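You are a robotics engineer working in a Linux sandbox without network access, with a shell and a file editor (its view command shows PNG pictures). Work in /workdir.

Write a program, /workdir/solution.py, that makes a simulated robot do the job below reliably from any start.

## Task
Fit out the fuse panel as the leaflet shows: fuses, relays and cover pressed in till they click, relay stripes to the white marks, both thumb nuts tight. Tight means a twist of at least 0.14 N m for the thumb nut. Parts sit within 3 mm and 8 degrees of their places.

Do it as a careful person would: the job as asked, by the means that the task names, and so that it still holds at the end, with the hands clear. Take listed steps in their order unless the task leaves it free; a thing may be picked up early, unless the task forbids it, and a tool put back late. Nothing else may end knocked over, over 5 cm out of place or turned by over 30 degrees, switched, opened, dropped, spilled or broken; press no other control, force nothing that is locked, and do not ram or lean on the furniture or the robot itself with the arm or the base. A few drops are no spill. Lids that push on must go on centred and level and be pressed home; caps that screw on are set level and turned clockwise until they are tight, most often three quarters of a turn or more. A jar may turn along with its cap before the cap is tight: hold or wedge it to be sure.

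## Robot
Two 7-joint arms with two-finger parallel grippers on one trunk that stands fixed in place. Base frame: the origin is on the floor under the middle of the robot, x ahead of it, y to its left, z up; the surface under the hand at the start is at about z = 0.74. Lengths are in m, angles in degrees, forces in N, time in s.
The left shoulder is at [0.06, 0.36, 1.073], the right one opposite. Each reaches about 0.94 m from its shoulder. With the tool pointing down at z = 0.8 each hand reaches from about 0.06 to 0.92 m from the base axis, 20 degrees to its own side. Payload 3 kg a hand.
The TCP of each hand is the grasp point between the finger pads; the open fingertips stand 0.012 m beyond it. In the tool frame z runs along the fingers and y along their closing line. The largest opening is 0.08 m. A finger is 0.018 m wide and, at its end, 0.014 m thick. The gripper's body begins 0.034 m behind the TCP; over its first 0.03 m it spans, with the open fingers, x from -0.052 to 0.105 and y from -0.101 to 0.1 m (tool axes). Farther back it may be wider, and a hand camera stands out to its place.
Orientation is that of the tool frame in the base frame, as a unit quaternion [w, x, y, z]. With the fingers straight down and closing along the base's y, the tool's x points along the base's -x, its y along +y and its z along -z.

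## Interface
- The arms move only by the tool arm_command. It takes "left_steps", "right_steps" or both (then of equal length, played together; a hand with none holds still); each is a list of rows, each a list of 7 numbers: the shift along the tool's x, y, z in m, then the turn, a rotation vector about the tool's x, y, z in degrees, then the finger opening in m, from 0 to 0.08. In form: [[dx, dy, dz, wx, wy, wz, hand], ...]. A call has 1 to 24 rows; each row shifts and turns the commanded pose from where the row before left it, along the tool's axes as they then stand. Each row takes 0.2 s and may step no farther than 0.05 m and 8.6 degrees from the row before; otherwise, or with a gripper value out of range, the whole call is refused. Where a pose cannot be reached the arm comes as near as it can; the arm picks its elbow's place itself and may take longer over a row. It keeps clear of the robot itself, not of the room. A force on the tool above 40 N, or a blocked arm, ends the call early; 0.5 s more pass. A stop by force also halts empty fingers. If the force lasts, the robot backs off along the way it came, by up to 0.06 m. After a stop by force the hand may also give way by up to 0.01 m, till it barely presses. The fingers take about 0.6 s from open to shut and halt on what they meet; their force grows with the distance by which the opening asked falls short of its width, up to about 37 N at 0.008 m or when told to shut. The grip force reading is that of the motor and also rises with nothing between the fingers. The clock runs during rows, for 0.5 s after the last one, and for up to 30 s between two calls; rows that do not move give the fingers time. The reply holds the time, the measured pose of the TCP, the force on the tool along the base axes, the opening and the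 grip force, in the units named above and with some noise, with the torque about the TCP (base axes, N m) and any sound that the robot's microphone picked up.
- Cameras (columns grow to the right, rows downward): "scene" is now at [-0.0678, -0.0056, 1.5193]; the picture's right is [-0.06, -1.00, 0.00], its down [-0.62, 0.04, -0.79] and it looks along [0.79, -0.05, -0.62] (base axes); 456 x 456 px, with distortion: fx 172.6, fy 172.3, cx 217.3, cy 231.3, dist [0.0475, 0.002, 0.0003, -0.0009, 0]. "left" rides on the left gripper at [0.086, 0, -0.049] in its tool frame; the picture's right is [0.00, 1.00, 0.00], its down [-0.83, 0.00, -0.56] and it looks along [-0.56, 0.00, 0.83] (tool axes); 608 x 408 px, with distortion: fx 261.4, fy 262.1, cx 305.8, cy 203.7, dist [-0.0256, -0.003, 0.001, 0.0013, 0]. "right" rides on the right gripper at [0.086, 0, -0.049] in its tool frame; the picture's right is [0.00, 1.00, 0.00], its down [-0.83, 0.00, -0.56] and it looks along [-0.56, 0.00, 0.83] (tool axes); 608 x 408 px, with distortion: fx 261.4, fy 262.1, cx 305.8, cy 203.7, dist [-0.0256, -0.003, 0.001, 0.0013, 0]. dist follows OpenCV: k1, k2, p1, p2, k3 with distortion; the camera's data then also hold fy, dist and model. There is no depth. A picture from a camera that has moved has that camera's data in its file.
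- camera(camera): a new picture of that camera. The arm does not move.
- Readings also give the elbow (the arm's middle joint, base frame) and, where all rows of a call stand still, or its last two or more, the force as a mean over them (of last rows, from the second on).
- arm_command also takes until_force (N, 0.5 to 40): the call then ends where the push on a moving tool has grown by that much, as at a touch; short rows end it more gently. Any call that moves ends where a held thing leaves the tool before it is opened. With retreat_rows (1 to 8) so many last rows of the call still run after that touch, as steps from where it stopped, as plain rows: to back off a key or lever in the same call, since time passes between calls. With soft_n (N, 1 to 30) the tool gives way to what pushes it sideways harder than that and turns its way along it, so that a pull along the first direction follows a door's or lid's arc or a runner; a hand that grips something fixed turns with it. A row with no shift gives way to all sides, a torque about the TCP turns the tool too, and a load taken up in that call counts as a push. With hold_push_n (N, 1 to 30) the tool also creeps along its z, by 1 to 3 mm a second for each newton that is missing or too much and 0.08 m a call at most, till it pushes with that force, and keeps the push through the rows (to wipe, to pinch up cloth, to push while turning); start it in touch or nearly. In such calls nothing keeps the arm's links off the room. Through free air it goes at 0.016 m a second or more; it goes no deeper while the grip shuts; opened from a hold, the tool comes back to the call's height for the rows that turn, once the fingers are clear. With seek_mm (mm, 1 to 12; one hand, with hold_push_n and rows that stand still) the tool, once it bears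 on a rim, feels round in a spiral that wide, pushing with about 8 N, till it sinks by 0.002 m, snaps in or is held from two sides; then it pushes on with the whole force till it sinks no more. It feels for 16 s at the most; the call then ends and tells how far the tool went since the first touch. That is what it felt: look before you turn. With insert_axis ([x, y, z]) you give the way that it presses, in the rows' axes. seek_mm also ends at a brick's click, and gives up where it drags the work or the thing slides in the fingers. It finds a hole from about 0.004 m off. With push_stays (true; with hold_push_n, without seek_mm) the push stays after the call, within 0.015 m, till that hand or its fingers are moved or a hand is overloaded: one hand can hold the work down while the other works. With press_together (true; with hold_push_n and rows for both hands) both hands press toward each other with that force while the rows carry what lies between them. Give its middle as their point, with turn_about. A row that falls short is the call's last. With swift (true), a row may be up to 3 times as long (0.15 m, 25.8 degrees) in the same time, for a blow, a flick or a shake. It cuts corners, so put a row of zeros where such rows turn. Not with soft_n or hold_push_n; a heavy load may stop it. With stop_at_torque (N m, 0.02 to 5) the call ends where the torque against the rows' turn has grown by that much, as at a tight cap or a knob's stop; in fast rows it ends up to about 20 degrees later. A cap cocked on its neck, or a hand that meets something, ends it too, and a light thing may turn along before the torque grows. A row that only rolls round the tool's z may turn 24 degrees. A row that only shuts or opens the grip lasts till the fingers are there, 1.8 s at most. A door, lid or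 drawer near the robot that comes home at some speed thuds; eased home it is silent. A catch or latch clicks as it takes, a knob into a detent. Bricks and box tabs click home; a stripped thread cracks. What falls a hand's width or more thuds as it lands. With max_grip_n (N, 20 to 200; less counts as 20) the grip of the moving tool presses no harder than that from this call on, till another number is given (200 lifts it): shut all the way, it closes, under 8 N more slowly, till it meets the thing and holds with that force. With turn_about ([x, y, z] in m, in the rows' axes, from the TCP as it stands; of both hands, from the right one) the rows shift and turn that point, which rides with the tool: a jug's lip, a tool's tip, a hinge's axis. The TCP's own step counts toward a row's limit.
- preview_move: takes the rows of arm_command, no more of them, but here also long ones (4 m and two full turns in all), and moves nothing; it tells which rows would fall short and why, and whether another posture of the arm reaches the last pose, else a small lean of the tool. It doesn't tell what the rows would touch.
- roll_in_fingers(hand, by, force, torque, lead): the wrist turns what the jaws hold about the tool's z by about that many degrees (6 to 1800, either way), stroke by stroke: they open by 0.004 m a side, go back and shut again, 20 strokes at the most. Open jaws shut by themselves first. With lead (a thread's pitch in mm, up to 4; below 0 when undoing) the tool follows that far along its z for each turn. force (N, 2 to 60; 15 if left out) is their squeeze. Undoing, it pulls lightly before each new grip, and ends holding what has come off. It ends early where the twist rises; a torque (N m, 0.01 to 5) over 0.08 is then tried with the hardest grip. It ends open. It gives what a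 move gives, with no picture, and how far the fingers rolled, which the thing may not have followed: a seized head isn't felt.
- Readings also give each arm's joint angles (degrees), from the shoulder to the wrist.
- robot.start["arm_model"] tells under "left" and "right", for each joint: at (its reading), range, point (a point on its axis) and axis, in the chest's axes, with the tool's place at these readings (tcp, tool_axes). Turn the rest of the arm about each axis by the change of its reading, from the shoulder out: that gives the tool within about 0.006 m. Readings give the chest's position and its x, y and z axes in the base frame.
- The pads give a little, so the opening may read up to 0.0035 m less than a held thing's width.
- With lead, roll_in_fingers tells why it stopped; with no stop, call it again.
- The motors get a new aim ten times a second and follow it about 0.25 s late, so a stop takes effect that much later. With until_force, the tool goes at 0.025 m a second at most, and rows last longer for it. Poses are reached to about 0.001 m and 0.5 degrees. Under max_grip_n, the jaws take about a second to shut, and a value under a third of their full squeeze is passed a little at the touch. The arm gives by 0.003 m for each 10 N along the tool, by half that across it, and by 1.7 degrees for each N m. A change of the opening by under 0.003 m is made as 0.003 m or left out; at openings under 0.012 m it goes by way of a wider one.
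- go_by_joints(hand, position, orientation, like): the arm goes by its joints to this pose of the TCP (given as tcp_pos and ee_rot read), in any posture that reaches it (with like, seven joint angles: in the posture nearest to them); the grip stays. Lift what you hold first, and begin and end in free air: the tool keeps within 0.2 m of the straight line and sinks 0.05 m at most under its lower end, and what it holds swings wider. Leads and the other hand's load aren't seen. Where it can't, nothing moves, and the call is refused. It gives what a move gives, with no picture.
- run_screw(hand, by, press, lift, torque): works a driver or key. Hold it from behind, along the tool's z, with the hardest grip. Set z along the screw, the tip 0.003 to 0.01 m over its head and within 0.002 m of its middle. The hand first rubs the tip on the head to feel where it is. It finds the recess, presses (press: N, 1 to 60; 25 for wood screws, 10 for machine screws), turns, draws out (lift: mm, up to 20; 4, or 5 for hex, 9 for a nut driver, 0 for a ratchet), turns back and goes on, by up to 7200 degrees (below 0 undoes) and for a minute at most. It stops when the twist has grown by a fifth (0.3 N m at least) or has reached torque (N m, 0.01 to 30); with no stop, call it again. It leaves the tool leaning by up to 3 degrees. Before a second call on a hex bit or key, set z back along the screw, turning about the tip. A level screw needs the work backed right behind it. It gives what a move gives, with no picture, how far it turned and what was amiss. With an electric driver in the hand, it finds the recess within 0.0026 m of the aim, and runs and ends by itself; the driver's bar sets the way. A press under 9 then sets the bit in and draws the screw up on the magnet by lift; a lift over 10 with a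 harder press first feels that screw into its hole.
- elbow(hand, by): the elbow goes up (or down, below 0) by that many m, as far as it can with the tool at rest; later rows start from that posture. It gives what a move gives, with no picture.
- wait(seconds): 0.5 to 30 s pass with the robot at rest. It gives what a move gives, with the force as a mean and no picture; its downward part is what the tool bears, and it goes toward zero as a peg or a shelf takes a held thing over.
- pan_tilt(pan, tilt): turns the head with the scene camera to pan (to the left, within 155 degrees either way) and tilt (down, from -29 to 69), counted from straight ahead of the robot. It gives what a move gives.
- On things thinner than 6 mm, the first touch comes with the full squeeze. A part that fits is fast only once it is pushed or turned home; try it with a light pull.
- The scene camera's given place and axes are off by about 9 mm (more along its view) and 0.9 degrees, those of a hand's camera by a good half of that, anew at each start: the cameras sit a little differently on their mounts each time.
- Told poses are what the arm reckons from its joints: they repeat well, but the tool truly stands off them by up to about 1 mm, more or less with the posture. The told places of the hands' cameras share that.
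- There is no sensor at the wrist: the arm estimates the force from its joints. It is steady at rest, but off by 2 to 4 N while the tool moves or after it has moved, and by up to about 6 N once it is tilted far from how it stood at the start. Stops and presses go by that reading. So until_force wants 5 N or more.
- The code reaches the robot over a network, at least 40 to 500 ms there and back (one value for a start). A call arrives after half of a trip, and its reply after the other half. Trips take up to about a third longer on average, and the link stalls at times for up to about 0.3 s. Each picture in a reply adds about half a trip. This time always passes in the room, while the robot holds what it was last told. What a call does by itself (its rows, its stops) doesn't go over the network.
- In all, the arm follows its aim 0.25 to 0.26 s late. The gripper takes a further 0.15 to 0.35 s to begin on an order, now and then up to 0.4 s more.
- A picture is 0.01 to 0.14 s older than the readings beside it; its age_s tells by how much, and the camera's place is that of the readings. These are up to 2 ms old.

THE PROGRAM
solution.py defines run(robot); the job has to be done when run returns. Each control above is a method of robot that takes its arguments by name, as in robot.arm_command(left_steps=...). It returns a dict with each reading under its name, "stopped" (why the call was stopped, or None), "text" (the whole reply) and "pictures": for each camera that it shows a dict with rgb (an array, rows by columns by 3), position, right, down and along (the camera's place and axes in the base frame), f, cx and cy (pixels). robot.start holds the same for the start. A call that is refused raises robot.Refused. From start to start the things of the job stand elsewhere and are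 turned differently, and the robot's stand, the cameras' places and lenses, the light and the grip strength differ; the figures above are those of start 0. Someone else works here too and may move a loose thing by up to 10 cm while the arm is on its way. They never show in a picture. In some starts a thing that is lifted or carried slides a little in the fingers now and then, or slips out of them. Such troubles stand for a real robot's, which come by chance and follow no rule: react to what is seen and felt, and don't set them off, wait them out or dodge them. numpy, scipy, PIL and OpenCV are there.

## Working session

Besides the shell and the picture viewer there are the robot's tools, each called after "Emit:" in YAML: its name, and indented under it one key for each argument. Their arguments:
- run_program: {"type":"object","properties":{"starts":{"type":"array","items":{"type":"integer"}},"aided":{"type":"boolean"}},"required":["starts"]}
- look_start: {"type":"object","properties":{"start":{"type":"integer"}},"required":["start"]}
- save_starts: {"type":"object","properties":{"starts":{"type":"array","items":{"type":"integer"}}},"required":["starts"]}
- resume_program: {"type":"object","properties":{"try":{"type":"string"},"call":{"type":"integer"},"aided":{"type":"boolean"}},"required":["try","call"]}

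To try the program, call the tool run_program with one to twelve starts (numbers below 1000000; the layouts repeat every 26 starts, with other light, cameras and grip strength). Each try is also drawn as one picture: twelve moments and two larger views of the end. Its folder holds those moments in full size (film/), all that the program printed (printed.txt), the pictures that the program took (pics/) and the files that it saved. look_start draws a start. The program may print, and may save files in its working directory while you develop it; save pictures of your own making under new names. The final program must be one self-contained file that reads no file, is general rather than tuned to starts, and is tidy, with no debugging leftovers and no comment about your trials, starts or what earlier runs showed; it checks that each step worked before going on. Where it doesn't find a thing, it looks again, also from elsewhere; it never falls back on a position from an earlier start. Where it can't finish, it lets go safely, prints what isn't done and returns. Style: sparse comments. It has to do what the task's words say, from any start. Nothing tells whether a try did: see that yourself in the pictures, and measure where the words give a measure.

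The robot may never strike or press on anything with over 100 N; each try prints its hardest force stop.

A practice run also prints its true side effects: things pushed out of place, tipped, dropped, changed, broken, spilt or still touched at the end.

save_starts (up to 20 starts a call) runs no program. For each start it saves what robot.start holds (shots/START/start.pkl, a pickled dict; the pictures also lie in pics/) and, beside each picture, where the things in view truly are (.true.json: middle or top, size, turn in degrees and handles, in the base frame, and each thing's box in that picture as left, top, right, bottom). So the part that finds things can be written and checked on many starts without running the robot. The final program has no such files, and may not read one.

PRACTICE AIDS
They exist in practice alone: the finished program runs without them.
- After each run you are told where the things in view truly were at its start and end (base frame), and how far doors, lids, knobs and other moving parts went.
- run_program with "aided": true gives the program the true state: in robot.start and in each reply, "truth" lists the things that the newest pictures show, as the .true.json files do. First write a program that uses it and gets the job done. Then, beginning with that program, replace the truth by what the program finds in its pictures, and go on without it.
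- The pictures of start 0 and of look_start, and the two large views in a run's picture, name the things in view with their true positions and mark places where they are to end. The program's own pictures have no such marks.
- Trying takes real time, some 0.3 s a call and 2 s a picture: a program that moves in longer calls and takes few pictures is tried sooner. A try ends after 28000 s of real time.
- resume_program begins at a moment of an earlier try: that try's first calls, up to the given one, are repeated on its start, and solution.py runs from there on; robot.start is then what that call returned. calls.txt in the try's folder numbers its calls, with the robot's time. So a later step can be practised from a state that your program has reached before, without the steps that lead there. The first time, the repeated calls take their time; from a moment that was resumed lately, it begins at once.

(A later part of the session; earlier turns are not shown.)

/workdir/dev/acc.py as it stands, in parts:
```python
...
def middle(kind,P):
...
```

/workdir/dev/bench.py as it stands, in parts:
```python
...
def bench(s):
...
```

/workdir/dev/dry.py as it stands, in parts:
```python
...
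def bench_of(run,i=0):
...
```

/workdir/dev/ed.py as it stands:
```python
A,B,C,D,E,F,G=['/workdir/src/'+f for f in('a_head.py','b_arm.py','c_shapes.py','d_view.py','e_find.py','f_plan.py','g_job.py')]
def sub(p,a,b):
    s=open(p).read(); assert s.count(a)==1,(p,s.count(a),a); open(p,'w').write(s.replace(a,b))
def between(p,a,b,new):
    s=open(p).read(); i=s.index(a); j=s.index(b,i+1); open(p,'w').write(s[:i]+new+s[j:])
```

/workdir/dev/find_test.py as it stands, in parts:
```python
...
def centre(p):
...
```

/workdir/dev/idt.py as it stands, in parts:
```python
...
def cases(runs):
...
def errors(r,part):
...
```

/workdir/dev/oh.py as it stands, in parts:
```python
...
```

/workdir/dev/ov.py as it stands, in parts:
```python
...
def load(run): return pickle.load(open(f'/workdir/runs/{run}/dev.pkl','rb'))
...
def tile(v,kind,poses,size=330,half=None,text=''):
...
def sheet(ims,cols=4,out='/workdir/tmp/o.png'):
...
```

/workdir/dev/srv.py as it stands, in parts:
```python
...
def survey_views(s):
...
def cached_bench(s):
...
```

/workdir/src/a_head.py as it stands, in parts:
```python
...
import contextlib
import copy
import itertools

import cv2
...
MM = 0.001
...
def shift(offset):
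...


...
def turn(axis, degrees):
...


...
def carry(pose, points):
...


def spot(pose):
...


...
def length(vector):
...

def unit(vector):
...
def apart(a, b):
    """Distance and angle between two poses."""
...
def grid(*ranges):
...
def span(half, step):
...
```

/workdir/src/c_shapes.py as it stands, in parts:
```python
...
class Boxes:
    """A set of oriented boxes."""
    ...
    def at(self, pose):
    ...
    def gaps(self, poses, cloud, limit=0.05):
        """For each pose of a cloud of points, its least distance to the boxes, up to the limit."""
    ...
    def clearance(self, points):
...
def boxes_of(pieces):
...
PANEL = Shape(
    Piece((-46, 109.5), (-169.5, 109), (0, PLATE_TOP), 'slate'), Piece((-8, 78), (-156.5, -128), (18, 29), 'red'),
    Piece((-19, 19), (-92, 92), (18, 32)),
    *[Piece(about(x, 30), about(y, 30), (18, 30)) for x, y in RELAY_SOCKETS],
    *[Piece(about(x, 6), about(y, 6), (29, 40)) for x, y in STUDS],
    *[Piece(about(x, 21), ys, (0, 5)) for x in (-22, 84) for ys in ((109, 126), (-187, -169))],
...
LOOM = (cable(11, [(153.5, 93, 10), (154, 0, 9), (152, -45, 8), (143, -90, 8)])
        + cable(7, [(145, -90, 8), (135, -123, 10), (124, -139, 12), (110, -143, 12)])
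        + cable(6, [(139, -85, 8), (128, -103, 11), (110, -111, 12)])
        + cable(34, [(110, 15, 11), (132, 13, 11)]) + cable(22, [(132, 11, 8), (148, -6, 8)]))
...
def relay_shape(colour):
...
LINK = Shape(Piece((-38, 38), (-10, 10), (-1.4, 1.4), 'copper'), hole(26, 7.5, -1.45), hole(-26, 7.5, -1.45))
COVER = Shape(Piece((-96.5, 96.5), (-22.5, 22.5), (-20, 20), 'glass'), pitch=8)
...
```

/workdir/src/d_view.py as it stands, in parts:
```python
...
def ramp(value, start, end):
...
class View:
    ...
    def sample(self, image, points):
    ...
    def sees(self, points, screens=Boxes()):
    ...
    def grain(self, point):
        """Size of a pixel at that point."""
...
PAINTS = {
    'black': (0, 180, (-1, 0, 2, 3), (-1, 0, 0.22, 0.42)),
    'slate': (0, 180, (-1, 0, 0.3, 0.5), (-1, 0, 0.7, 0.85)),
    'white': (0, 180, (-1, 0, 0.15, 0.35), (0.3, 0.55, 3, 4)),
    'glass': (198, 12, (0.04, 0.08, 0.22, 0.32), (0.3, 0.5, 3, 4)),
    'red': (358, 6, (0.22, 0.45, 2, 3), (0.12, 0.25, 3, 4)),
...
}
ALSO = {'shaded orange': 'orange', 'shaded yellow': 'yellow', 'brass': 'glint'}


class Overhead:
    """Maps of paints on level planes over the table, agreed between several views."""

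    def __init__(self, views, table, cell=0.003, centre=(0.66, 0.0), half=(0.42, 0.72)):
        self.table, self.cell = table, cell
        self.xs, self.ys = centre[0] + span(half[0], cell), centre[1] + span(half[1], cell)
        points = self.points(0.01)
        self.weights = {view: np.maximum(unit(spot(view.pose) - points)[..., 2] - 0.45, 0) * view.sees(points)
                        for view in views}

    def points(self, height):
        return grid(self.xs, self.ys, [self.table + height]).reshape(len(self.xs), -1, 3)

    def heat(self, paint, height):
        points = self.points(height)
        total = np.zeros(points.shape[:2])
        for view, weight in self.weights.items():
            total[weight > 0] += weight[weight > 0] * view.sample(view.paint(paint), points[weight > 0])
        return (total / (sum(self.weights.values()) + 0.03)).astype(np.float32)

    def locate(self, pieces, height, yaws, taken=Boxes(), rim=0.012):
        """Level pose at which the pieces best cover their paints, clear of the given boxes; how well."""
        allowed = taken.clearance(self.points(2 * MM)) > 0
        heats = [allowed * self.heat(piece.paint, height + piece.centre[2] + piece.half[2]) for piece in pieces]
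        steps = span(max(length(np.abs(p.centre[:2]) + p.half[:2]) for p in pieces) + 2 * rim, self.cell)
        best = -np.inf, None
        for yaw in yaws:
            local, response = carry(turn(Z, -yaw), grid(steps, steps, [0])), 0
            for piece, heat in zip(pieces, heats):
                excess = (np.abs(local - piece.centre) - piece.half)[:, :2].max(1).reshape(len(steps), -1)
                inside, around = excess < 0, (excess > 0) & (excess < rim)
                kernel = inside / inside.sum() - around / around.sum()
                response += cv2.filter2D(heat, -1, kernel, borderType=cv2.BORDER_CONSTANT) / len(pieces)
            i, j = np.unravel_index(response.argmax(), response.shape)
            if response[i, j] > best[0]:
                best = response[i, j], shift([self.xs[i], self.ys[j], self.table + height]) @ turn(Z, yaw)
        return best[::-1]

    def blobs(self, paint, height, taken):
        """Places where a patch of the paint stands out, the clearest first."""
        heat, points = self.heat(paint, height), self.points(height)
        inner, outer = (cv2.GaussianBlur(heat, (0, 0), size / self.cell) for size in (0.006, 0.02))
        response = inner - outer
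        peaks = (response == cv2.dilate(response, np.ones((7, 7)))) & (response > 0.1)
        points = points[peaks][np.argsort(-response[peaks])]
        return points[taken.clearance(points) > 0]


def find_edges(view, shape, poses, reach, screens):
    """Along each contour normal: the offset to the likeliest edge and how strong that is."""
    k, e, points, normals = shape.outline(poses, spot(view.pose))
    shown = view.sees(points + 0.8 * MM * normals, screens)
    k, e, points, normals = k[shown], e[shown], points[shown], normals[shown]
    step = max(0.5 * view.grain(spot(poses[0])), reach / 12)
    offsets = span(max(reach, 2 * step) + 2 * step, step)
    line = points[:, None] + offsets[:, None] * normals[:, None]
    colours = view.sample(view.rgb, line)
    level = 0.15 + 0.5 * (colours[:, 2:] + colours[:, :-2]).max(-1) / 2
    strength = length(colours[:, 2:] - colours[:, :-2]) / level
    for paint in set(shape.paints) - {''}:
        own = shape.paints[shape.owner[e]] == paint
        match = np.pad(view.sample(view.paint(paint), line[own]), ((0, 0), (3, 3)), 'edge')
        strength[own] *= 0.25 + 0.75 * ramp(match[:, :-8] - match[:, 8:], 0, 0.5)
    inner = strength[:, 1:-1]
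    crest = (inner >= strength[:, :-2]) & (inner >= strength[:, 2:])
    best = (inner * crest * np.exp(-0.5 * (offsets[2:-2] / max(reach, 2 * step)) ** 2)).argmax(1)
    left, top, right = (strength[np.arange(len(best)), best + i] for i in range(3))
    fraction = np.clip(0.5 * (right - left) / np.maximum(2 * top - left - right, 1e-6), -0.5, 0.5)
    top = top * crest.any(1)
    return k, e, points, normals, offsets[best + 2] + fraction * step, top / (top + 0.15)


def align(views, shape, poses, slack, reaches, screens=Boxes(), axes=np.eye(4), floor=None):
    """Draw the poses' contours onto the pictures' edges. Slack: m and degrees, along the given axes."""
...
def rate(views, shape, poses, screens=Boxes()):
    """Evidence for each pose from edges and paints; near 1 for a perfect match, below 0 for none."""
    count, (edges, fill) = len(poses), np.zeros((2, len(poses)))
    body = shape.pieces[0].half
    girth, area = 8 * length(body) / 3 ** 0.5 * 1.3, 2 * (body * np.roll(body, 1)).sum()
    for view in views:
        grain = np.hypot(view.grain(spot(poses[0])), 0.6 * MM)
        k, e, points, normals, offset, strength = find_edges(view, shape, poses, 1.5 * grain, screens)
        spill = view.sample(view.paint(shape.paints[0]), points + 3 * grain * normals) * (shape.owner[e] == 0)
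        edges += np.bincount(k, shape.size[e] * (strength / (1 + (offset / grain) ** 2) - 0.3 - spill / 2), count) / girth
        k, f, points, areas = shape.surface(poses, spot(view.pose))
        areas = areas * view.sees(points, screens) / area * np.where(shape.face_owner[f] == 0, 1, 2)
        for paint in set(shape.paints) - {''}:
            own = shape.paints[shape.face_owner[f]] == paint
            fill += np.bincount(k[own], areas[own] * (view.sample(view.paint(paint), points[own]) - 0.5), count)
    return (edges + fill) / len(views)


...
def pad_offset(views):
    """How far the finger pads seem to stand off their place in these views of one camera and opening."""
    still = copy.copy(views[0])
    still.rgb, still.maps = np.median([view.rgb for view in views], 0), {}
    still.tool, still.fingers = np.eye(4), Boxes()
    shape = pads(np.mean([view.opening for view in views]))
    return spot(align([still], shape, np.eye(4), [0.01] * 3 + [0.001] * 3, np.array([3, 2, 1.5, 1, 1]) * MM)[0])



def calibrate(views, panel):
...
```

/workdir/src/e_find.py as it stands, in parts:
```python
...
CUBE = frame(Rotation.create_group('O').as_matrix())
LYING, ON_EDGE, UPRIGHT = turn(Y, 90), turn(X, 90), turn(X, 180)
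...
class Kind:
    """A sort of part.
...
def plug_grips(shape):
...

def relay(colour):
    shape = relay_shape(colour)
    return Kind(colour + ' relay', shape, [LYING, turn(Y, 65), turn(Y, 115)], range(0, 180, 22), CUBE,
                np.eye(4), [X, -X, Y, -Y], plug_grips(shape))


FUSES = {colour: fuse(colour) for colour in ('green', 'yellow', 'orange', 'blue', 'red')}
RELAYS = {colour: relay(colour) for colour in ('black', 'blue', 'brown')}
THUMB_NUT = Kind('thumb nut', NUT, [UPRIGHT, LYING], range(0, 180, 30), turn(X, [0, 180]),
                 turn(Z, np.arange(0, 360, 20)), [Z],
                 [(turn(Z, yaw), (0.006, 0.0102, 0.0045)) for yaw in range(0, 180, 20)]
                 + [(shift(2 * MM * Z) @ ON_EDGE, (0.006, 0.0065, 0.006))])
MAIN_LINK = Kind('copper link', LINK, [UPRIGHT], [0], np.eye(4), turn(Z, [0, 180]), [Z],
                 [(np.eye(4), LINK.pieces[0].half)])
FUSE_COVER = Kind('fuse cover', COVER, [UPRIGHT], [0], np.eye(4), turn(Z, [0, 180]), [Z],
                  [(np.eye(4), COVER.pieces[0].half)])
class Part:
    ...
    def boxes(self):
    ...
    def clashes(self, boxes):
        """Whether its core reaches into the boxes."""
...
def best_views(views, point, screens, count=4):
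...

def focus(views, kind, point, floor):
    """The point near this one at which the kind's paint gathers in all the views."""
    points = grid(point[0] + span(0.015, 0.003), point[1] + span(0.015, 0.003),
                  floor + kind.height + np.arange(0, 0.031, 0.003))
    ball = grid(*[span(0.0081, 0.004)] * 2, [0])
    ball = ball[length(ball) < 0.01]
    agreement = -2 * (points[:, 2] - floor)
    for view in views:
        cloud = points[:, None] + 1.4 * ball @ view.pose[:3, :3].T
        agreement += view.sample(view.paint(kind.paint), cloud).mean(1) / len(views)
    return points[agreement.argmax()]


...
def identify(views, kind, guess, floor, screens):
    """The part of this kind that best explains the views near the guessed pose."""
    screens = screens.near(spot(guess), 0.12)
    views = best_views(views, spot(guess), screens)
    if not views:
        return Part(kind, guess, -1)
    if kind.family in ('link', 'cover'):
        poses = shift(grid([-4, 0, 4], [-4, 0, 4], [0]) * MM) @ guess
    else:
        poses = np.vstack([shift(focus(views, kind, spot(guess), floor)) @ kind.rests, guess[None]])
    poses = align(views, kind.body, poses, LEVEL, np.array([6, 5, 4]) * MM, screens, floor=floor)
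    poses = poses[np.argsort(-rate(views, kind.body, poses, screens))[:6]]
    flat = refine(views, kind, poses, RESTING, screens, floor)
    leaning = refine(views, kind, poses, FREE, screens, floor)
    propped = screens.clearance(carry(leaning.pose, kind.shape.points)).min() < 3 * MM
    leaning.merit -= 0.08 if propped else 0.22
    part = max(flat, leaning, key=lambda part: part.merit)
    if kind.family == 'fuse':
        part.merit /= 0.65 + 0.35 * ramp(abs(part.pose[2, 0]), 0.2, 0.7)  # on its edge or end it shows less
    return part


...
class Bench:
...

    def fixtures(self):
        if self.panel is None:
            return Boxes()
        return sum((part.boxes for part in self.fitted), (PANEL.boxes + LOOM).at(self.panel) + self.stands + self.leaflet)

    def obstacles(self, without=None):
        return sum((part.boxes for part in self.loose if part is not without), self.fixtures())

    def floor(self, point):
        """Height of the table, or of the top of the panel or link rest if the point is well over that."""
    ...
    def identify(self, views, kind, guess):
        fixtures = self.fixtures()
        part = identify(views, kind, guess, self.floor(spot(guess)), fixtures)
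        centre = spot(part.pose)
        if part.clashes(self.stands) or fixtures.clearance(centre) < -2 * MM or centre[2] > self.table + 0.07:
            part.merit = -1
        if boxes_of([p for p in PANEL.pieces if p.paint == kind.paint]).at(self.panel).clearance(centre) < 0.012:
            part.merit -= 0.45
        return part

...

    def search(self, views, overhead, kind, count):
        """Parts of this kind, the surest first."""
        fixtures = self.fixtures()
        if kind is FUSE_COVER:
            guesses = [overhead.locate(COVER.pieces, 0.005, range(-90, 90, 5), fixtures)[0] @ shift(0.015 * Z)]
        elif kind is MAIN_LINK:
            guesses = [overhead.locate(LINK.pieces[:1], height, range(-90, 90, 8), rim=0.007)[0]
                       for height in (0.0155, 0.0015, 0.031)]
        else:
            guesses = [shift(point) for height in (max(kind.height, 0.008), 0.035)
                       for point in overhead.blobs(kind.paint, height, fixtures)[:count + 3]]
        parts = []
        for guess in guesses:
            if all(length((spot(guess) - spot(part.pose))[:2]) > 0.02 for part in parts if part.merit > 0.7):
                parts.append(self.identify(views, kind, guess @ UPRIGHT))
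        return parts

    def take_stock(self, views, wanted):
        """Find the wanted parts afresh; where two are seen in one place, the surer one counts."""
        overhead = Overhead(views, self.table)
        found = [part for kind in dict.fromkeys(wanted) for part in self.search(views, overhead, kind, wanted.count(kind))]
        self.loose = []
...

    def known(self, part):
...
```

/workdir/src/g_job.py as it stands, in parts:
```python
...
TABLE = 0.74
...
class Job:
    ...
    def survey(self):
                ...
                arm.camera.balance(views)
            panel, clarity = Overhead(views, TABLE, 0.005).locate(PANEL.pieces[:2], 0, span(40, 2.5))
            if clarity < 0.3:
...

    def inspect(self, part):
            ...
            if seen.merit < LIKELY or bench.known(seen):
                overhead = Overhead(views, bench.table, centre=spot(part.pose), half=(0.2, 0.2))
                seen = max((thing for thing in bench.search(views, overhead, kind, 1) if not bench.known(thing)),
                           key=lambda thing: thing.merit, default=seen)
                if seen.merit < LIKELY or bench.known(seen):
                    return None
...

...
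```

View /workdir/tmp/o.png

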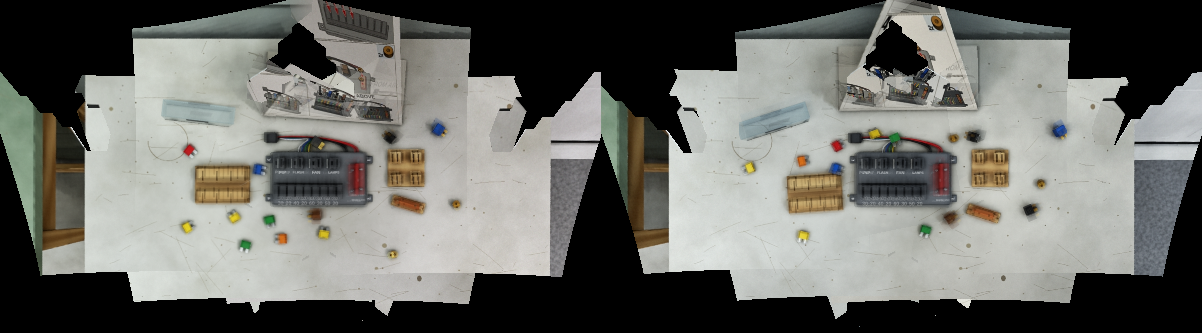

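```bash
cd /workdir/dev; python3 - <<'E'
from ed import *
between(D,'class Overhead:','def find_edges','''class Overhead:
    """Maps of paints on level planes over the table, agreed between several views."""

    def __init__(self, views, table, screens=Boxes(), cell=0.003, centre=(0.65, 0.0), half=(0.38, 0.64)):
        self.table, self.cell, self.gaps = table, cell, {}
        self.xs, self.ys = centre[0] + span(half[0], cell), centre[1] + span(half[1], cell)
        points = self.points(0.01)
        self.weights = {view: np.maximum(unit(spot(view.pose) - points)[..., 2] - 0.45, 0)
                        * cv2.erode(view.sees(points, screens).astype(np.uint8), np.ones((5, 5))) for view in views}

    def points(self, height):
        return grid(self.xs, self.ys, [self.table + height]).reshape(len(self.xs), -1, 3)

    def gap(self, height, boxes):
        if (height, boxes) not in self.gaps:
            self.gaps[height, boxes] = np.array([boxes.clearance(row) for row in self.points(height)])
        return self.gaps[height, boxes]

    def heat(self, paint, height):
        points = self.points(height)
        total = np.zeros(points.shape[:2])
        for view, weight in self.weights.items():
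            total[weight > 0] += weight[weight > 0] * view.sample(view.paint(paint), points[weight > 0])
        return (total / (sum(self.weights.values()) + 0.03)).astype(np.float32)

    def locate(self, pieces, height, yaws, taken=Boxes(), rim=0.012):
        """Level pose at which the pieces best cover their paints, clear of the given boxes; how well."""
        allowed = self.gap(max(height, 2 * MM), taken) > 0
        heats = [allowed * self.heat(piece.paint, height + piece.centre[2] + piece.half[2]) for piece in pieces]
        steps = span(max(length(np.abs(p.centre[:2]) + p.half[:2]) for p in pieces) + 2 * rim, self.cell)
        best = -np.inf, None
        for yaw in yaws:
            local, response = carry(turn(Z, -yaw), grid(steps, steps, [0])), 0
            for piece, heat in zip(pieces, heats):
                excess = (np.abs(local - piece.centre) - piece.half)[:, :2].max(1).reshape(len(steps), -1)
                inside, around = excess < 0, (excess > 0) & (excess < rim)
                kernel = inside / inside.sum() - around / around.sum()
                response += cv2.filter2D(heat, -1, kernel, borderType=cv2.BORDER_CONSTANT) / len(pieces)
            i, j = np.unravel_index(response.argmax(), response.shape)
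            if response[i, j] > best[0]:
                best = response[i, j], shift([self.xs[i], self.ys[j], self.table + height]) @ turn(Z, yaw)
        return best[::-1]

    def blobs(self, paint, height, taken):
        """Places clear of the boxes where a patch of the paint stands out, the clearest first."""
        heat = self.heat(paint, height) * (self.gap(height, taken) > (height > 0.02) * 0.006)
        inner, outer = (cv2.GaussianBlur(heat, (0, 0), size / self.cell) for size in (0.006, 0.02))
        response = inner - outer
        peaks = (response == cv2.dilate(response, np.ones((7, 7)))) & (response > 0.1)
        return self.points(height)[peaks][np.argsort(-response[peaks])]


''')
sub(D,"""    return spot(align([still], shape, np.eye(4), [0.01] * 3 + [0.001] * 3, np.array([3, 2, 1.5, 1, 1]) * MM)[0])


""","""    return spot(align([still], shape, np.eye(4), [0.01] * 3 + [0.001] * 3, np.array([3, 2, 1.5, 1, 1]) * MM)[0])

""")
sub(D,"'black': (0, 180, (-1, 0, 2, 3), (-1, 0, 0.22, 0.42)),","'black': (0, 180, (-1, 0, 2, 3), (-1, 0, 0.22, 0.42)),\n    'glossy black': (0, 180, (-1, 0, 0.3, 0.5), (-1, 0, 0.38, 0.55)),")
sub(D,"'brass': 'glint'}","'brass': 'glint', 'glossy black': 'black'}")
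sub(G,"Overhead(views, TABLE, 0.005)","Overhead(views, TABLE, cell=0.005)")
sub(G,"Overhead(views, bench.table, centre=spot(part.pose), half=(0.2, 0.2))","Overhead(views, bench.table, bench.leaflet, centre=spot(part.pose), half=(0.2, 0.2))")
sub(E,"overhead = Overhead(views, self.table)\n        found","overhead = Overhead(views, self.table, self.leaflet)\n        found")
E
python3 - <<'E'
import sys; sys.path.insert(0,'/workdir/dev')
from oh import *
run='019_start23'; st=load(run)[0]; b,pl,arms=bench_of(run,-1)
views=[view(run,n,st) for n in range(80,92)]
v14,panel=survey_views(14); b14,pl,arms=cached_bench(14)
for V,B in ((views,b),(v14,b14)):
    t0=time.time(); o=Overhead(V,B.table,B.leaflet); fx=B.fixtures()
    for paint in ('black','glossy black'):
      for h in (.008,.028,.048): print(paint,h,np.round(o.blobs(paint,h,fx)[:,:2]*1000).astype(int).tolist()[:8])
    print(time.time()-t0)
E
```

```text
black 0.008 [[752, -42], [746, 54], [617, 192], [719, 189], [770, 75], [767, 0], [773, 21], [725, -225]]
black 0.028 [[677, 135], [746, -42], [734, 60], [773, 183], [773, -558], [758, -561], [728, 129], [749, 90]]
black 0.048 [[746, -561], [761, -555], [743, -579], [719, 549], [737, 540], [683, 129], [725, 129], [662, 123]]
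glossy black 0.008 [[749, -45], [620, 192], [716, 192], [749, -18], [746, 48], [713, -102], [785, 213], [743, 117]]
glossy black 0.028 [[668, 114], [776, 186], [665, 156], [638, -33], [734, 51], [731, 78], [662, 36], [743, -42]]
glossy black 0.048 [[746, -558], [743, -582], [761, -555], [719, 546], [734, 540], [683, 129], [728, 126], [776, 183]]
1.4959290027618408
black 0.008 [[782, -267], [752, -141], [764, -39], [773, -75], [716, 90], [563, -45], [770, -99], [614, 90]]
black 0.028 [[782, -270], [707, 639], [767, 618], [707, -72], [797, 615], [773, -54], [743, -147], [749, -39]]
black 0.048 [[737, 588], [734, -564], [695, 630], [752, -558], [728, 639], [890, 165], [782, 585], [638, -141]]
glossy black 0.008 [[782, -270], [749, -147], [749, -39], [767, -39], [716, 90], [713, -204], [614, 90], [773, -75]]
glossy black 0.028 [[782, -270], [707, 639], [656, 639], [899, 639], [602, 639], [770, -48], [638, -135], [533, 639]]
glossy black 0.048 [[734, -564], [737, 588], [917, 639], [650, 630], [731, -582], [695, 630], [728, 639], [533, 630]]
1.4067304134368896
```

```bash
cd /workdir/dev; python3 - <<'E'
from ed import *
sub(D,"\n    'glossy black': (0, 180, (-1, 0, 0.3, 0.5), (-1, 0, 0.38, 0.55)),","")
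sub(D,", 'glossy black': 'black'}","}")
between(D,"    def __init__(self, views, table, screens","    def locate",'''    def __init__(self, views, table, screens=Boxes(), cell=0.003, centre=(0.65, 0.0), half=(0.38, 0.63)):
        self.views, self.table, self.screens, self.cell = views, table, screens, cell
        self.xs, self.ys = centre[0] + span(half[0], cell), centre[1] + span(half[1], cell)
        self.weights, self.gaps = functools.cache(self.weights), functools.cache(self.gaps)

    def points(self, height):
        return grid(self.xs, self.ys, [self.table + height]).reshape(len(self.xs), -1, 3)

    def weights(self, height):
        points = self.points(height)
        return [np.float32(np.maximum(unit(spot(view.pose) - points)[..., 2] - 0.45, 0))
                * cv2.erode(np.uint8(view.sees(points, self.screens)), np.ones((5, 5))) for view in self.views]

    def gaps(self, height, boxes):
        return np.array([boxes.clearance(row) for row in self.points(height)])

    def heat(self, paint, height):
        points, weights = self.points(height), self.weights(round(height, 2))
        total = np.zeros(points.shape[:2], np.float32)
        for view, weight in zip(self.views, weights):
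            total[weight > 0] += weight[weight > 0] * view.sample(view.paint(paint), points[weight > 0])
        return total / (sum(weights) + 0.03)

''')
sub(D,"self.gap(max(","self.gaps(max("); sub(D,"self.gap(height, taken)","self.gaps(height, taken)")
sub(A,"import copy\n","import copy\nimport functools\n")
sub(E,'''def focus(views, kind, point, floor):''','''def focus(views, kind, point, floor, screens):''')
sub(E,'''    agreement = -2 * (points[:, 2] - floor)
''','''    agreement = -2 * (points[:, 2] - floor) - 0.5 * ramp(screens.clearance(points) / kind.half.min(), 0.8, 0)
''')
sub(E,"focus(views, kind, spot(guess), floor))","focus(views, kind, spot(guess), floor, screens))")
E
python3 -V; cat > t7.py <<'E'
import os; os.environ['OMP_NUM_THREADS']=os.environ['OPENBLAS_NUM_THREADS']='1'
from idt import *
from srv import survey_views,cached_bench,bench_of
k=RELAYS['black']
cs=[r for r in cases(['016_start0','016_start3']+[f'019_start{s}' for s in range(17,26)]) if r['kind'] is k]
run='019_start23'; st=load(run)[0]; b,pl,arms=bench_of(run,-1)
views=[view(run,n,st) for n in range(80,92)]
v14,panel=survey_views(14); b14,pl,arms=cached_bench(14)
for lo,hi in ((.22,.42),(.25,.5),(.32,.52),(.38,.55)):
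    PAINTS['black']=(0, 180, (-1, 0, 2, 3), (-1, 0, lo, hi)); A=[]
    for r in cs:
        for v in r['views']: v.maps.pop('black',None)
        part=r['b'].identify(r['views'],k,r['prior']); e,tilt=errors(r,part); A.append([length(e),abs(tilt),part.merit])
    A=np.array(A); print(lo,hi,'err',np.sort(A[:,0])[-4:],'merit',np.sort(A[:,2])[:6],A[:,2].mean())
    for V,B,c,g in ((views,b,[.677,.134,.771],[.677,.135,.768]),(v14,b14,[.765,-.052,.757],[.764,-.039,.748])):
        for v in V: v.maps.pop('black',None)
        p=B.identify(V,k,shift(g)@UPRIGHT); print('   m%.2f'%p.merit,(middle(k,p.pose)-c)*1e3)
E
python3 t7.py
```

```text
Python 3.13.15
0.22 0.42 err [  1.71   2.54  79.04 132.94] merit [-0.89 -0.51  0.48  1.02  1.06  1.07] 1.180181748829141
   m-0.10 [ 4.91  4.72 -0.2 ]
   m-0.05 [-15.31   3.56  -4.1 ]
0.25 0.5 err [  1.73   2.59  79.04 132.49] merit [-0.89 -0.5   0.54  1.03  1.04  1.15] 1.1790601638698759
   m-0.12 [-3.1  -1.26 -0.2 ]
   m0.06 [-15.38   3.54  -4.1 ]
0.32 0.52 err [  1.73   2.61  79.04 132.82] merit [-0.89 -0.52  0.58  0.97  1.03  1.13] 1.1674030515312965
   m-0.11 [ 2.24 -6.55 -0.18]
   m0.60 [ 0.41 -0.48 -0.89]
0.38 0.55 err [  1.74   2.67  79.04 130.07] merit [-0.89 -0.54  0.61  0.9   1.01  1.07] 1.136043177573149
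   m0.14 [ 0.64 -0.14 -0.08]
   m0.59 [ 0.41 -0.51 -0.84]
```

```bash
cd /workdir/dev; python3 - <<'E'
from ed import *
sub(D,"'black': (0, 180, (-1, 0, 2, 3), (-1, 0, 0.22, 0.42)),","'black': (0, 180, (-1, 0, 2, 3), (-1, 0, 0.22, 0.42)),\n    'glossy black': (0, 180, (-1, 0, 2, 3), (-1, 0, 0.38, 0.55)),")
sub(E,"shape = relay_shape(colour)","shape = relay_shape('glossy black' if colour == 'black' else colour)")
sub(E,'''def focus(views, kind, point, floor, screens):
    """The point near this one at which the kind's paint gathers in all the views."""''','''def focus(views, kind, paint, point, floor, screens):
    """The point near this one at which the paint gathers in all the views."""''')
sub(E,"view.sample(view.paint(kind.paint), cloud)","view.sample(view.paint(paint), cloud)")
sub(E,"""        poses = np.vstack([shift(focus(views, kind, spot(guess), floor, screens)) @ kind.rests, guess[None]])
""","""        centres = [focus(views, kind, paint, spot(guess), floor, screens) for paint in {kind.paint, kind.shape.paints[0]}]
        poses = np.vstack([*shift(np.unique(centres, axis=0))[:, None] @ kind.rests, guess[None]])
""")
between(E,"    def search(self","    def take_stock",'''    def search(self, views, overhead, kind, count, fixtures):
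        """Whatever might be a part of this kind."""
        parts = []
        if kind is FUSE_COVER:
            for height in (0.025, 0.025, 0.06):
                guess = overhead.locate(COVER.pieces, height - 0.02, range(-90, 90, 5), fixtures)[0]
                parts.append(self.identify(views, kind, guess @ shift(0.015 * Z) @ UPRIGHT))
                fixtures += COVER.boxes.at(guess)
            return parts
        if kind is MAIN_LINK:
            guesses = [overhead.locate(LINK.pieces[:1], height, range(-90, 90, 8), rim=0.007)[0]
                       for height in (0.0155, 0.0015, 0.031)]
        else:
            guesses = [shift(point) for height, spare in ((0.008, 4), (0.028, 2), (0.048, 1))
                       for point in overhead.blobs(kind.paint, height, fixtures)[:count + spare]]
        for guess in guesses:
            if all(length((spot(guess) - spot(part.pose))[:2]) > 0.02 for part in parts if part.merit > 0.7):
                parts.append(self.identify(views, kind, guess @ UPRIGHT))
        return parts

''')
sub(E,"""        overhead = Overhead(views, self.table, self.leaflet)
        found = [part for kind in dict.fromkeys(wanted) for part in self.search(views, overhead, kind, wanted.count(kind))]
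""","""        overhead, fixtures = Overhead(views, self.table, self.leaflet), self.fixtures()
        found = [part for kind, count in collections.Counter(wanted).items()
                 for part in self.search(views, overhead, kind, count, fixtures)]
""")
sub(G,"""                seen = max((thing for thing in bench.search(views, overhead, kind, 1) if not bench.known(thing)),
                           key=lambda thing: thing.merit, default=seen)
""","""                things = bench.search(views, overhead, kind, 1, bench.fixtures())
                seen = max((thing for thing in things if not bench.known(thing)), key=lambda thing: thing.merit,
                           default=seen)
""")
E
cat > t8.py <<'E'
import os; os.environ['OMP_NUM_THREADS']=os.environ['OPENBLAS_NUM_THREADS']='1'
from srv import *
k=RELAYS['black']
run='019_start23'; st=load(run)[0]; b,pl,arms=bench_of(run,-1)
v14,panel=survey_views(14); b14,pl,arms=cached_bench(14)
for V,B in (([view(run,n,st) for n in range(80,92)],b),([view(run,n,st) for n in range(46,64)],b),(v14,b14),(survey_views(2)[0],cached_bench(2)[0]),(survey_views(5)[0],cached_bench(5)[0])):
    t0=time.time(); o=Overhead(V,B.table,B.leaflet)
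    print([(round(float(p.merit),2),*np.round(spot(p.pose)*1000).astype(int).tolist()) for p in B.search(V,o,k,2,B.fixtures())],round(time.time()-t0))
E
python3 t8.py
```

```text
[(0.19, 750, -29, 753), (-1.0, 734, 47, 753), (-1.0, 625, 181, 753), (0.07, 724, 178, 757), (-0.12, 767, 77, 753), (-0.01, 753, -17, 753), (-0.13, 680, 133, 771), (0.01, 750, -28, 753), (0.52, 781, 186, 764), (0.01, 730, 56, 771), (0.22, 853, 1, 782), (-0.12, 681, 132, 771), (0.2, 853, -13, 780)] 8
[(0.18, 750, -28, 753), (-1.0, 734, 49, 753), (-0.01, 618, 184, 753), (0.09, 725, 177, 757), (-0.08, 767, 74, 753), (-0.12, 1003, -501, 753), (-0.47, 982, -487, 759), (-0.0, 749, -35, 753), (-1.0, 857, -158, 762), (0.46, 782, 185, 764), (-0.6, 928, -465, 753), (0.09, 706, 128, 786), (0.25, 850, -6, 782)] 8
[(1.46, 783, -272, 753), (0.17, 749, -147, 756), (0.59, 769, -48, 757), (-0.28, 767, -61, 753), (0.03, 714, 73, 764), (-0.08, 577, -49, 764), (-0.05, 709, -62, 771), (0.17, 749, -147, 756), (-1.0, 781, 83, 753), (0.2, 705, 651, 759), (0.44, 840, -259, 774), (0.24, 851, -88, 783)] 7
[(1.48, 508, -167, 753), (1.11, 788, -53, 757), (0.06, 749, -81, 752), (-1.0, 621, 127, 753), (-1.0, 700, -137, 753), (-1.0, 731, 94, 753), (0.18, 865, -159, 781), (-1.0, 782, 133, 753), (0.09, 861, -18, 785), (0.18, 865, -159, 781), (0.25, 868, -57, 780)] 6
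[(1.55, 656, -421, 753), (1.56, 585, -477, 753), (0.12, 750, -82, 753), (-1.0, 717, 129, 753), (0.67, 487, -100, 753), (-1.0, 734, 101, 752), (0.13, 751, -90, 753), (0.01, 709, 32, 771), (0.33, 883, 31, 784), (0.28, 882, -10, 781)] 6
```

```bash
cd /workdir/dev; python3 - <<'E'
from ed import *
between(E,"def relay(colour):","FUSES =",'''def relay(colour):
    shape = relay_shape('glossy black' if colour == 'black' else colour)
    kind = Kind(colour + ' relay', shape, [LYING, turn(Y, 65), turn(Y, 115)], np.arange(0, 180, 22.5), CUBE,
                np.eye(4), [X, -X, Y, -Y], plug_grips(shape))
    if colour == 'black':  # among dark things only its blades and stripe give it away
        shape.areas[shape.face_owner > 0] *= 3
        kind.body, kind.rests = shape, np.vstack([kind.rests, turn(Z, 180) @ kind.rests])
    return kind


''')
sub(D,"'brass': 'glint'}","'brass': 'glint', 'blade': 'glint'}")
E
python3 t8.py; cat > t7.py <<'E'
import os; os.environ['OMP_NUM_THREADS']=os.environ['OPENBLAS_NUM_THREADS']='1'
from idt import *
k=RELAYS['black']; A=[]
for r in cases(['016_start0','016_start3','018_start15']+[f'019_start{s}' for s in range(17,26)]):
    if r['kind'] is k:
        part=r['b'].identify(r['views'],k,r['prior']); e,tilt=errors(r,part); A.append([length(e),abs(tilt),part.merit,apart(part.pose,r['P'])[1]])
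A=np.array(A); print(A[np.argsort(A[:,2])].T)
E
python3 t7.py
```

```text
[(0.09, 749, -42, 753), (-1.0, 731, 58, 753), (-1.0, 627, 182, 753), (-1.0, 724, 178, 753), (0.1, 767, 74, 753), (-0.12, 752, -13, 764), (0.27, 680, 129, 771), (-0.05, 748, -42, 753), (0.5, 780, 187, 764), (-0.17, 726, 61, 771), (0.25, 852, -1, 783), (0.27, 680, 129, 771), (0.22, 848, -17, 784)] 15
[(-0.02, 749, -43, 753), (-1.0, 733, 58, 753), (-1.0, 628, 182, 753), (0.12, 725, 177, 758), (0.04, 768, 73, 753), (0.01, 1007, -508, 753), (-0.26, 973, -486, 764), (-0.02, 745, -43, 753), (-1.0, 852, -160, 753), (0.4, 775, 175, 766), (-0.49, 923, -465, 764), (0.07, 707, 125, 788), (0.24, 851, -1, 783)] 14
[(1.81, 783, -272, 753), (0.15, 751, -148, 756), (1.38, 769, -48, 757), (-0.18, 767, -74, 764), (0.14, 713, 77, 764), (-0.29, 565, -48, 753), (-0.14, 706, -68, 771), (0.15, 751, -148, 756), (0.51, 781, 84, 764), (0.64, 706, 656, 757), (-1.0, 839, -259, 768), (0.05, 855, -85, 783)] 12
[(1.86, 508, -167, 753), (1.41, 788, -53, 757), (-0.01, 750, -93, 753), (-1.0, 620, 131, 753), (-1.0, 701, -139, 753), (-1.0, 731, 93, 753), (-1.0, 869, -158, 753), (0.32, 781, 139, 764), (0.23, 860, -15, 781), (-1.0, 869, -158, 753), (0.26, 865, -54, 779)] 10
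[(1.95, 656, -421, 753), (1.79, 585, -477, 753), (0.06, 748, -87, 752), (-1.0, 717, 129, 753), (1.07, 487, -100, 753), (-1.0, 736, 100, 753), (-0.03, 754, -97, 756), (0.01, 711, 33, 771), (0.35, 879, 23, 783), (0.42, 876, -8, 778)] 10
[[ 79.47 132.76   1.72   2.41   2.66   1.1    1.47   0.7    1.71   0.91   0.3    0.79   1.44   0.74   0.77   0.47   1.2    0.31   1.26   1.27   0.85   1.03   0.48   1.07   1.43   0.89   0.42   0.49
    1.2    0.54   1.41   1.08]
 [ 90.    16.01   0.01   0.     0.01   0.01   4.45   0.01   0.     0.02   0.06   0.03   0.     0.     0.04   0.     0.02   0.     0.04   0.01   0.02   0.01   0.01   0.02   0.01   0.01   0.01   0.01
    0.     0.02   0.01   0.01]
 [ -0.68  -0.35   0.87   0.92   1.21   1.28   1.3    1.31   1.35   1.44   1.49   1.49   1.5    1.5    1.51   1.51   1.53   1.54   1.55   1.55   1.57   1.57   1.58   1.63   1.65   1.76   1.83   1.85
    1.88   1.9    1.92   1.98]
 [ 91.47  79.74   2.24 178.53   0.07   0.24   4.79   4.04   0.32   0.04   0.78   0.1    0.68   0.08   0.22   0.49   0.04   0.22   0.04   0.13   2.5    0.24   0.19   0.09   0.05   0.11   0.03   1.05
    0.18   0.13   0.03   1.05]]
```

```bash
cd /workdir/dev; python3 - <<'E'
from ed import *
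sub(E,"""        kind.body, kind.rests = shape, np.vstack([kind.rests, turn(Z, 180) @ kind.rests])
""","""        kind.body, kind.usual, kind.rests = shape, 1.0, np.vstack([kind.rests, turn(Z, 180) @ kind.rests])
""")
between(E,"        centre = spot(part.pose)\n        if part.clashes","        if boxes_of([p for","""        centre, solids = spot(part.pose), boxes_of([PANEL.pieces[0], PANEL.pieces[-1]]).at(self.panel)
        afloat = centre[2] > self.table + 0.03 and self.supports().clearance(centre) > 0.03
        if (afloat or part.clashes(self.stands) or fixtures.clearance(centre) < -2 * MM
                or (solids + self.leaflet).clearance(spot(part.boxes.poses)).min() < -2.5 * MM):
            part.merit = -1
""")
between(E,"    def fixtures(self):","    def obstacles",'''    def supports(self):
        return sum((part.boxes for part in self.fitted), (PANEL.boxes + LOOM).at(self.panel) + self.stands)

    def fixtures(self):
        return Boxes() if self.panel is None else self.supports() + self.leaflet

''')
E
cat > t6.py <<'E'
from oh import *
k=RELAYS['black']
run='019_start23'; st=load(run)[0]; b,pl,arms=bench_of(run,-1)
views=[view(run,n,st) for n in range(80,92)]; ims=[]
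for g in ([.677,.135,.768],):
    p=b.identify(views,k,shift(g)@UPRIGHT); vs=best_views(views,spot(p.pose),b.fixtures()); print(p.merit,(middle(k,p.pose)-[.677,.134,.771])*1e3)
    ims+=[tile(v,k,[p.pose],250,half=.04/v.grain(spot(p.pose))) for v in vs]
    for v in vs:
        w=copy.copy(v); w.rgb=np.dstack([v.paint('blade'),v.paint('white'),v.paint('glossy black')*.6]); ims.append(tile(w,k,[p.pose],250,half=.04/v.grain(spot(p.pose))))
sheet(ims,4)
E
python3 t6.py
```

```text
0.18944347210622114 [ 0.6  -0.22 -0.18]
```

View /workdir/tmp/o.png

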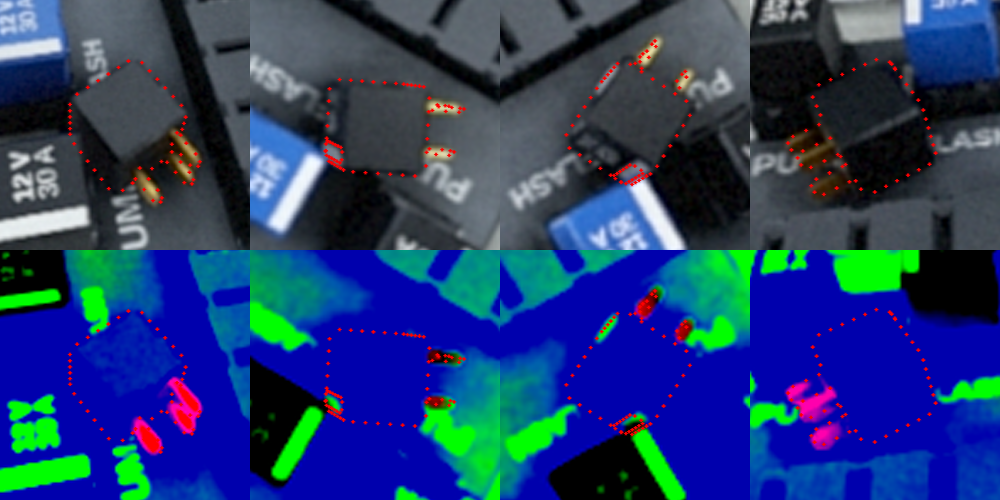

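```bash
cd /workdir/dev; python3 - <<'E'
from ed import *
sub(D,"""        spill = view.sample(view.paint(shape.paints[0]), points + 3 * grain * normals) * (shape.owner[e] == 0)
        edges += np.bincount(k, shape.size[e] * (strength / (1 + (offset / grain) ** 2) - 0.3 - spill / 2), count) / girth
""","""        spill = view.sample(view.paint(shape.paints[0].removeprefix('glossy ')), points + 3 * grain * normals)
        support = strength / (1 + (offset / grain) ** 2) - 0.3 - 0.5 * spill * (shape.owner[e] == 0)
        edges += np.bincount(k, shape.size[e] * support, count) / girth
""")
E
python3 t8.py
```

```text
[(0.09, 749, -42, 753), (-1.0, 731, 58, 753), (-1.0, 627, 182, 753), (-1.0, 724, 178, 753), (0.13, 767, 74, 753), (-0.02, 752, -13, 764), (0.25, 680, 129, 771), (-1.0, 748, -42, 753), (-1.0, 780, 187, 764), (-0.01, 726, 61, 771), (-1.0, 852, -1, 783), (0.25, 680, 129, 771), (-1.0, 848, -17, 784)] 15
[(0.01, 749, -43, 753), (-1.0, 733, 58, 753), (-1.0, 618, 181, 753), (-1.0, 725, 177, 758), (0.08, 768, 73, 753), (0.01, 1007, -508, 753), (-0.17, 973, -486, 764), (-1.0, 745, -43, 753), (-1.0, 853, -159, 753), (-1.0, 775, 175, 766), (-0.33, 923, -465, 764), (0.1, 708, 133, 771), (-1.0, 851, -1, 783)] 13
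[(1.32, 783, -272, 753), (0.11, 751, -148, 756), (1.02, 769, -48, 757), (-0.05, 767, -74, 764), (-1.0, 713, 77, 764), (-0.13, 565, -48, 753), (0.07, 707, -68, 771), (0.11, 751, -148, 756), (-1.0, 781, 84, 764), (0.43, 706, 656, 757), (-1.0, 839, -259, 768), (-1.0, 855, -85, 783)] 11
[(1.34, 508, -167, 753), (1.01, 788, -53, 757), (0.04, 750, -93, 753), (-1.0, 620, 131, 753), (-1.0, 701, -139, 753), (-1.0, 731, 88, 753), (-1.0, 869, -158, 753), (-1.0, 781, 139, 764), (-1.0, 860, -15, 781), (-1.0, 869, -158, 753), (-1.0, 865, -54, 779)] 10
[(1.41, 656, -421, 753), (1.29, 585, -477, 753), (0.1, 748, -88, 752), (-1.0, 717, 129, 753), (0.79, 487, -100, 753), (-1.0, 735, 100, 753), (0.0, 754, -97, 756), (0.18, 711, 33, 771), (-1.0, 879, 23, 783), (-1.0, 876, -8, 778)] 10
```

```bash
cd /workdir/dev; python3 - <<'E'
from ed import *
sub(D,"'glossy black': (0, 180, (-1, 0, 2, 3), (-1, 0, 0.38, 0.55)),","'glossy black': (0, 180, (-1, 0, 0.3, 0.5), (-1, 0, 0.38, 0.55)),")
sub(D,"ALSO = {'shaded orange': 'orange', 'shaded yellow': 'yellow', 'brass': 'glint', 'blade': 'glint'}","ALSO = {'shaded orange': 'orange', 'shaded yellow': 'yellow', 'glossy black': 'black', 'brass': 'glint',\n        'blade': 'glint'}")
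sub(E,"""        if boxes_of([p for""","""        if kind.paint == 'black' and self.floor(centre) > self.table:
            part.merit += 0.2
        if boxes_of([p for""")
E
time python3 srv.py
```

```text
0: n16 25s 
1: n16 26s 
2: n16 26s yellow fuse [760  57 744] m0.75 d4.0
3: n16 28s 
4: n16 23s 
5: n16 27s blue fuse [763 104 753] m0.72 d3.7
6: n17 29s red fuse [778  37 756] m0.80 d430.4
7: n16 29s 
8: n17 26s red fuse [ 771 -110  758] m0.71 d225.5
9: n16 28s 
10: n16 28s 
11: n16 29s 
12: n16 29s 
13: n16 31s 
14: n16 30s 
15: n16 28s 
16: n16 30s 
17: n17 29s red fuse [774  24 760] m0.68 d173.5 | yellow fuse [616 216 744] m0.52 d0.6
18: n16 31s 
19: n16 30s 
20: n16 29s 
21: n16 31s 
22: n16 32s green fuse [694 173 763] m0.51 d0.9
23: n16 28s 
24: n17 30s red fuse [ 769 -101  760] m0.66 d291.3
25: n16 32s 
real	6m16.619s
user	12m8.208s
sys	0m11.273s
```

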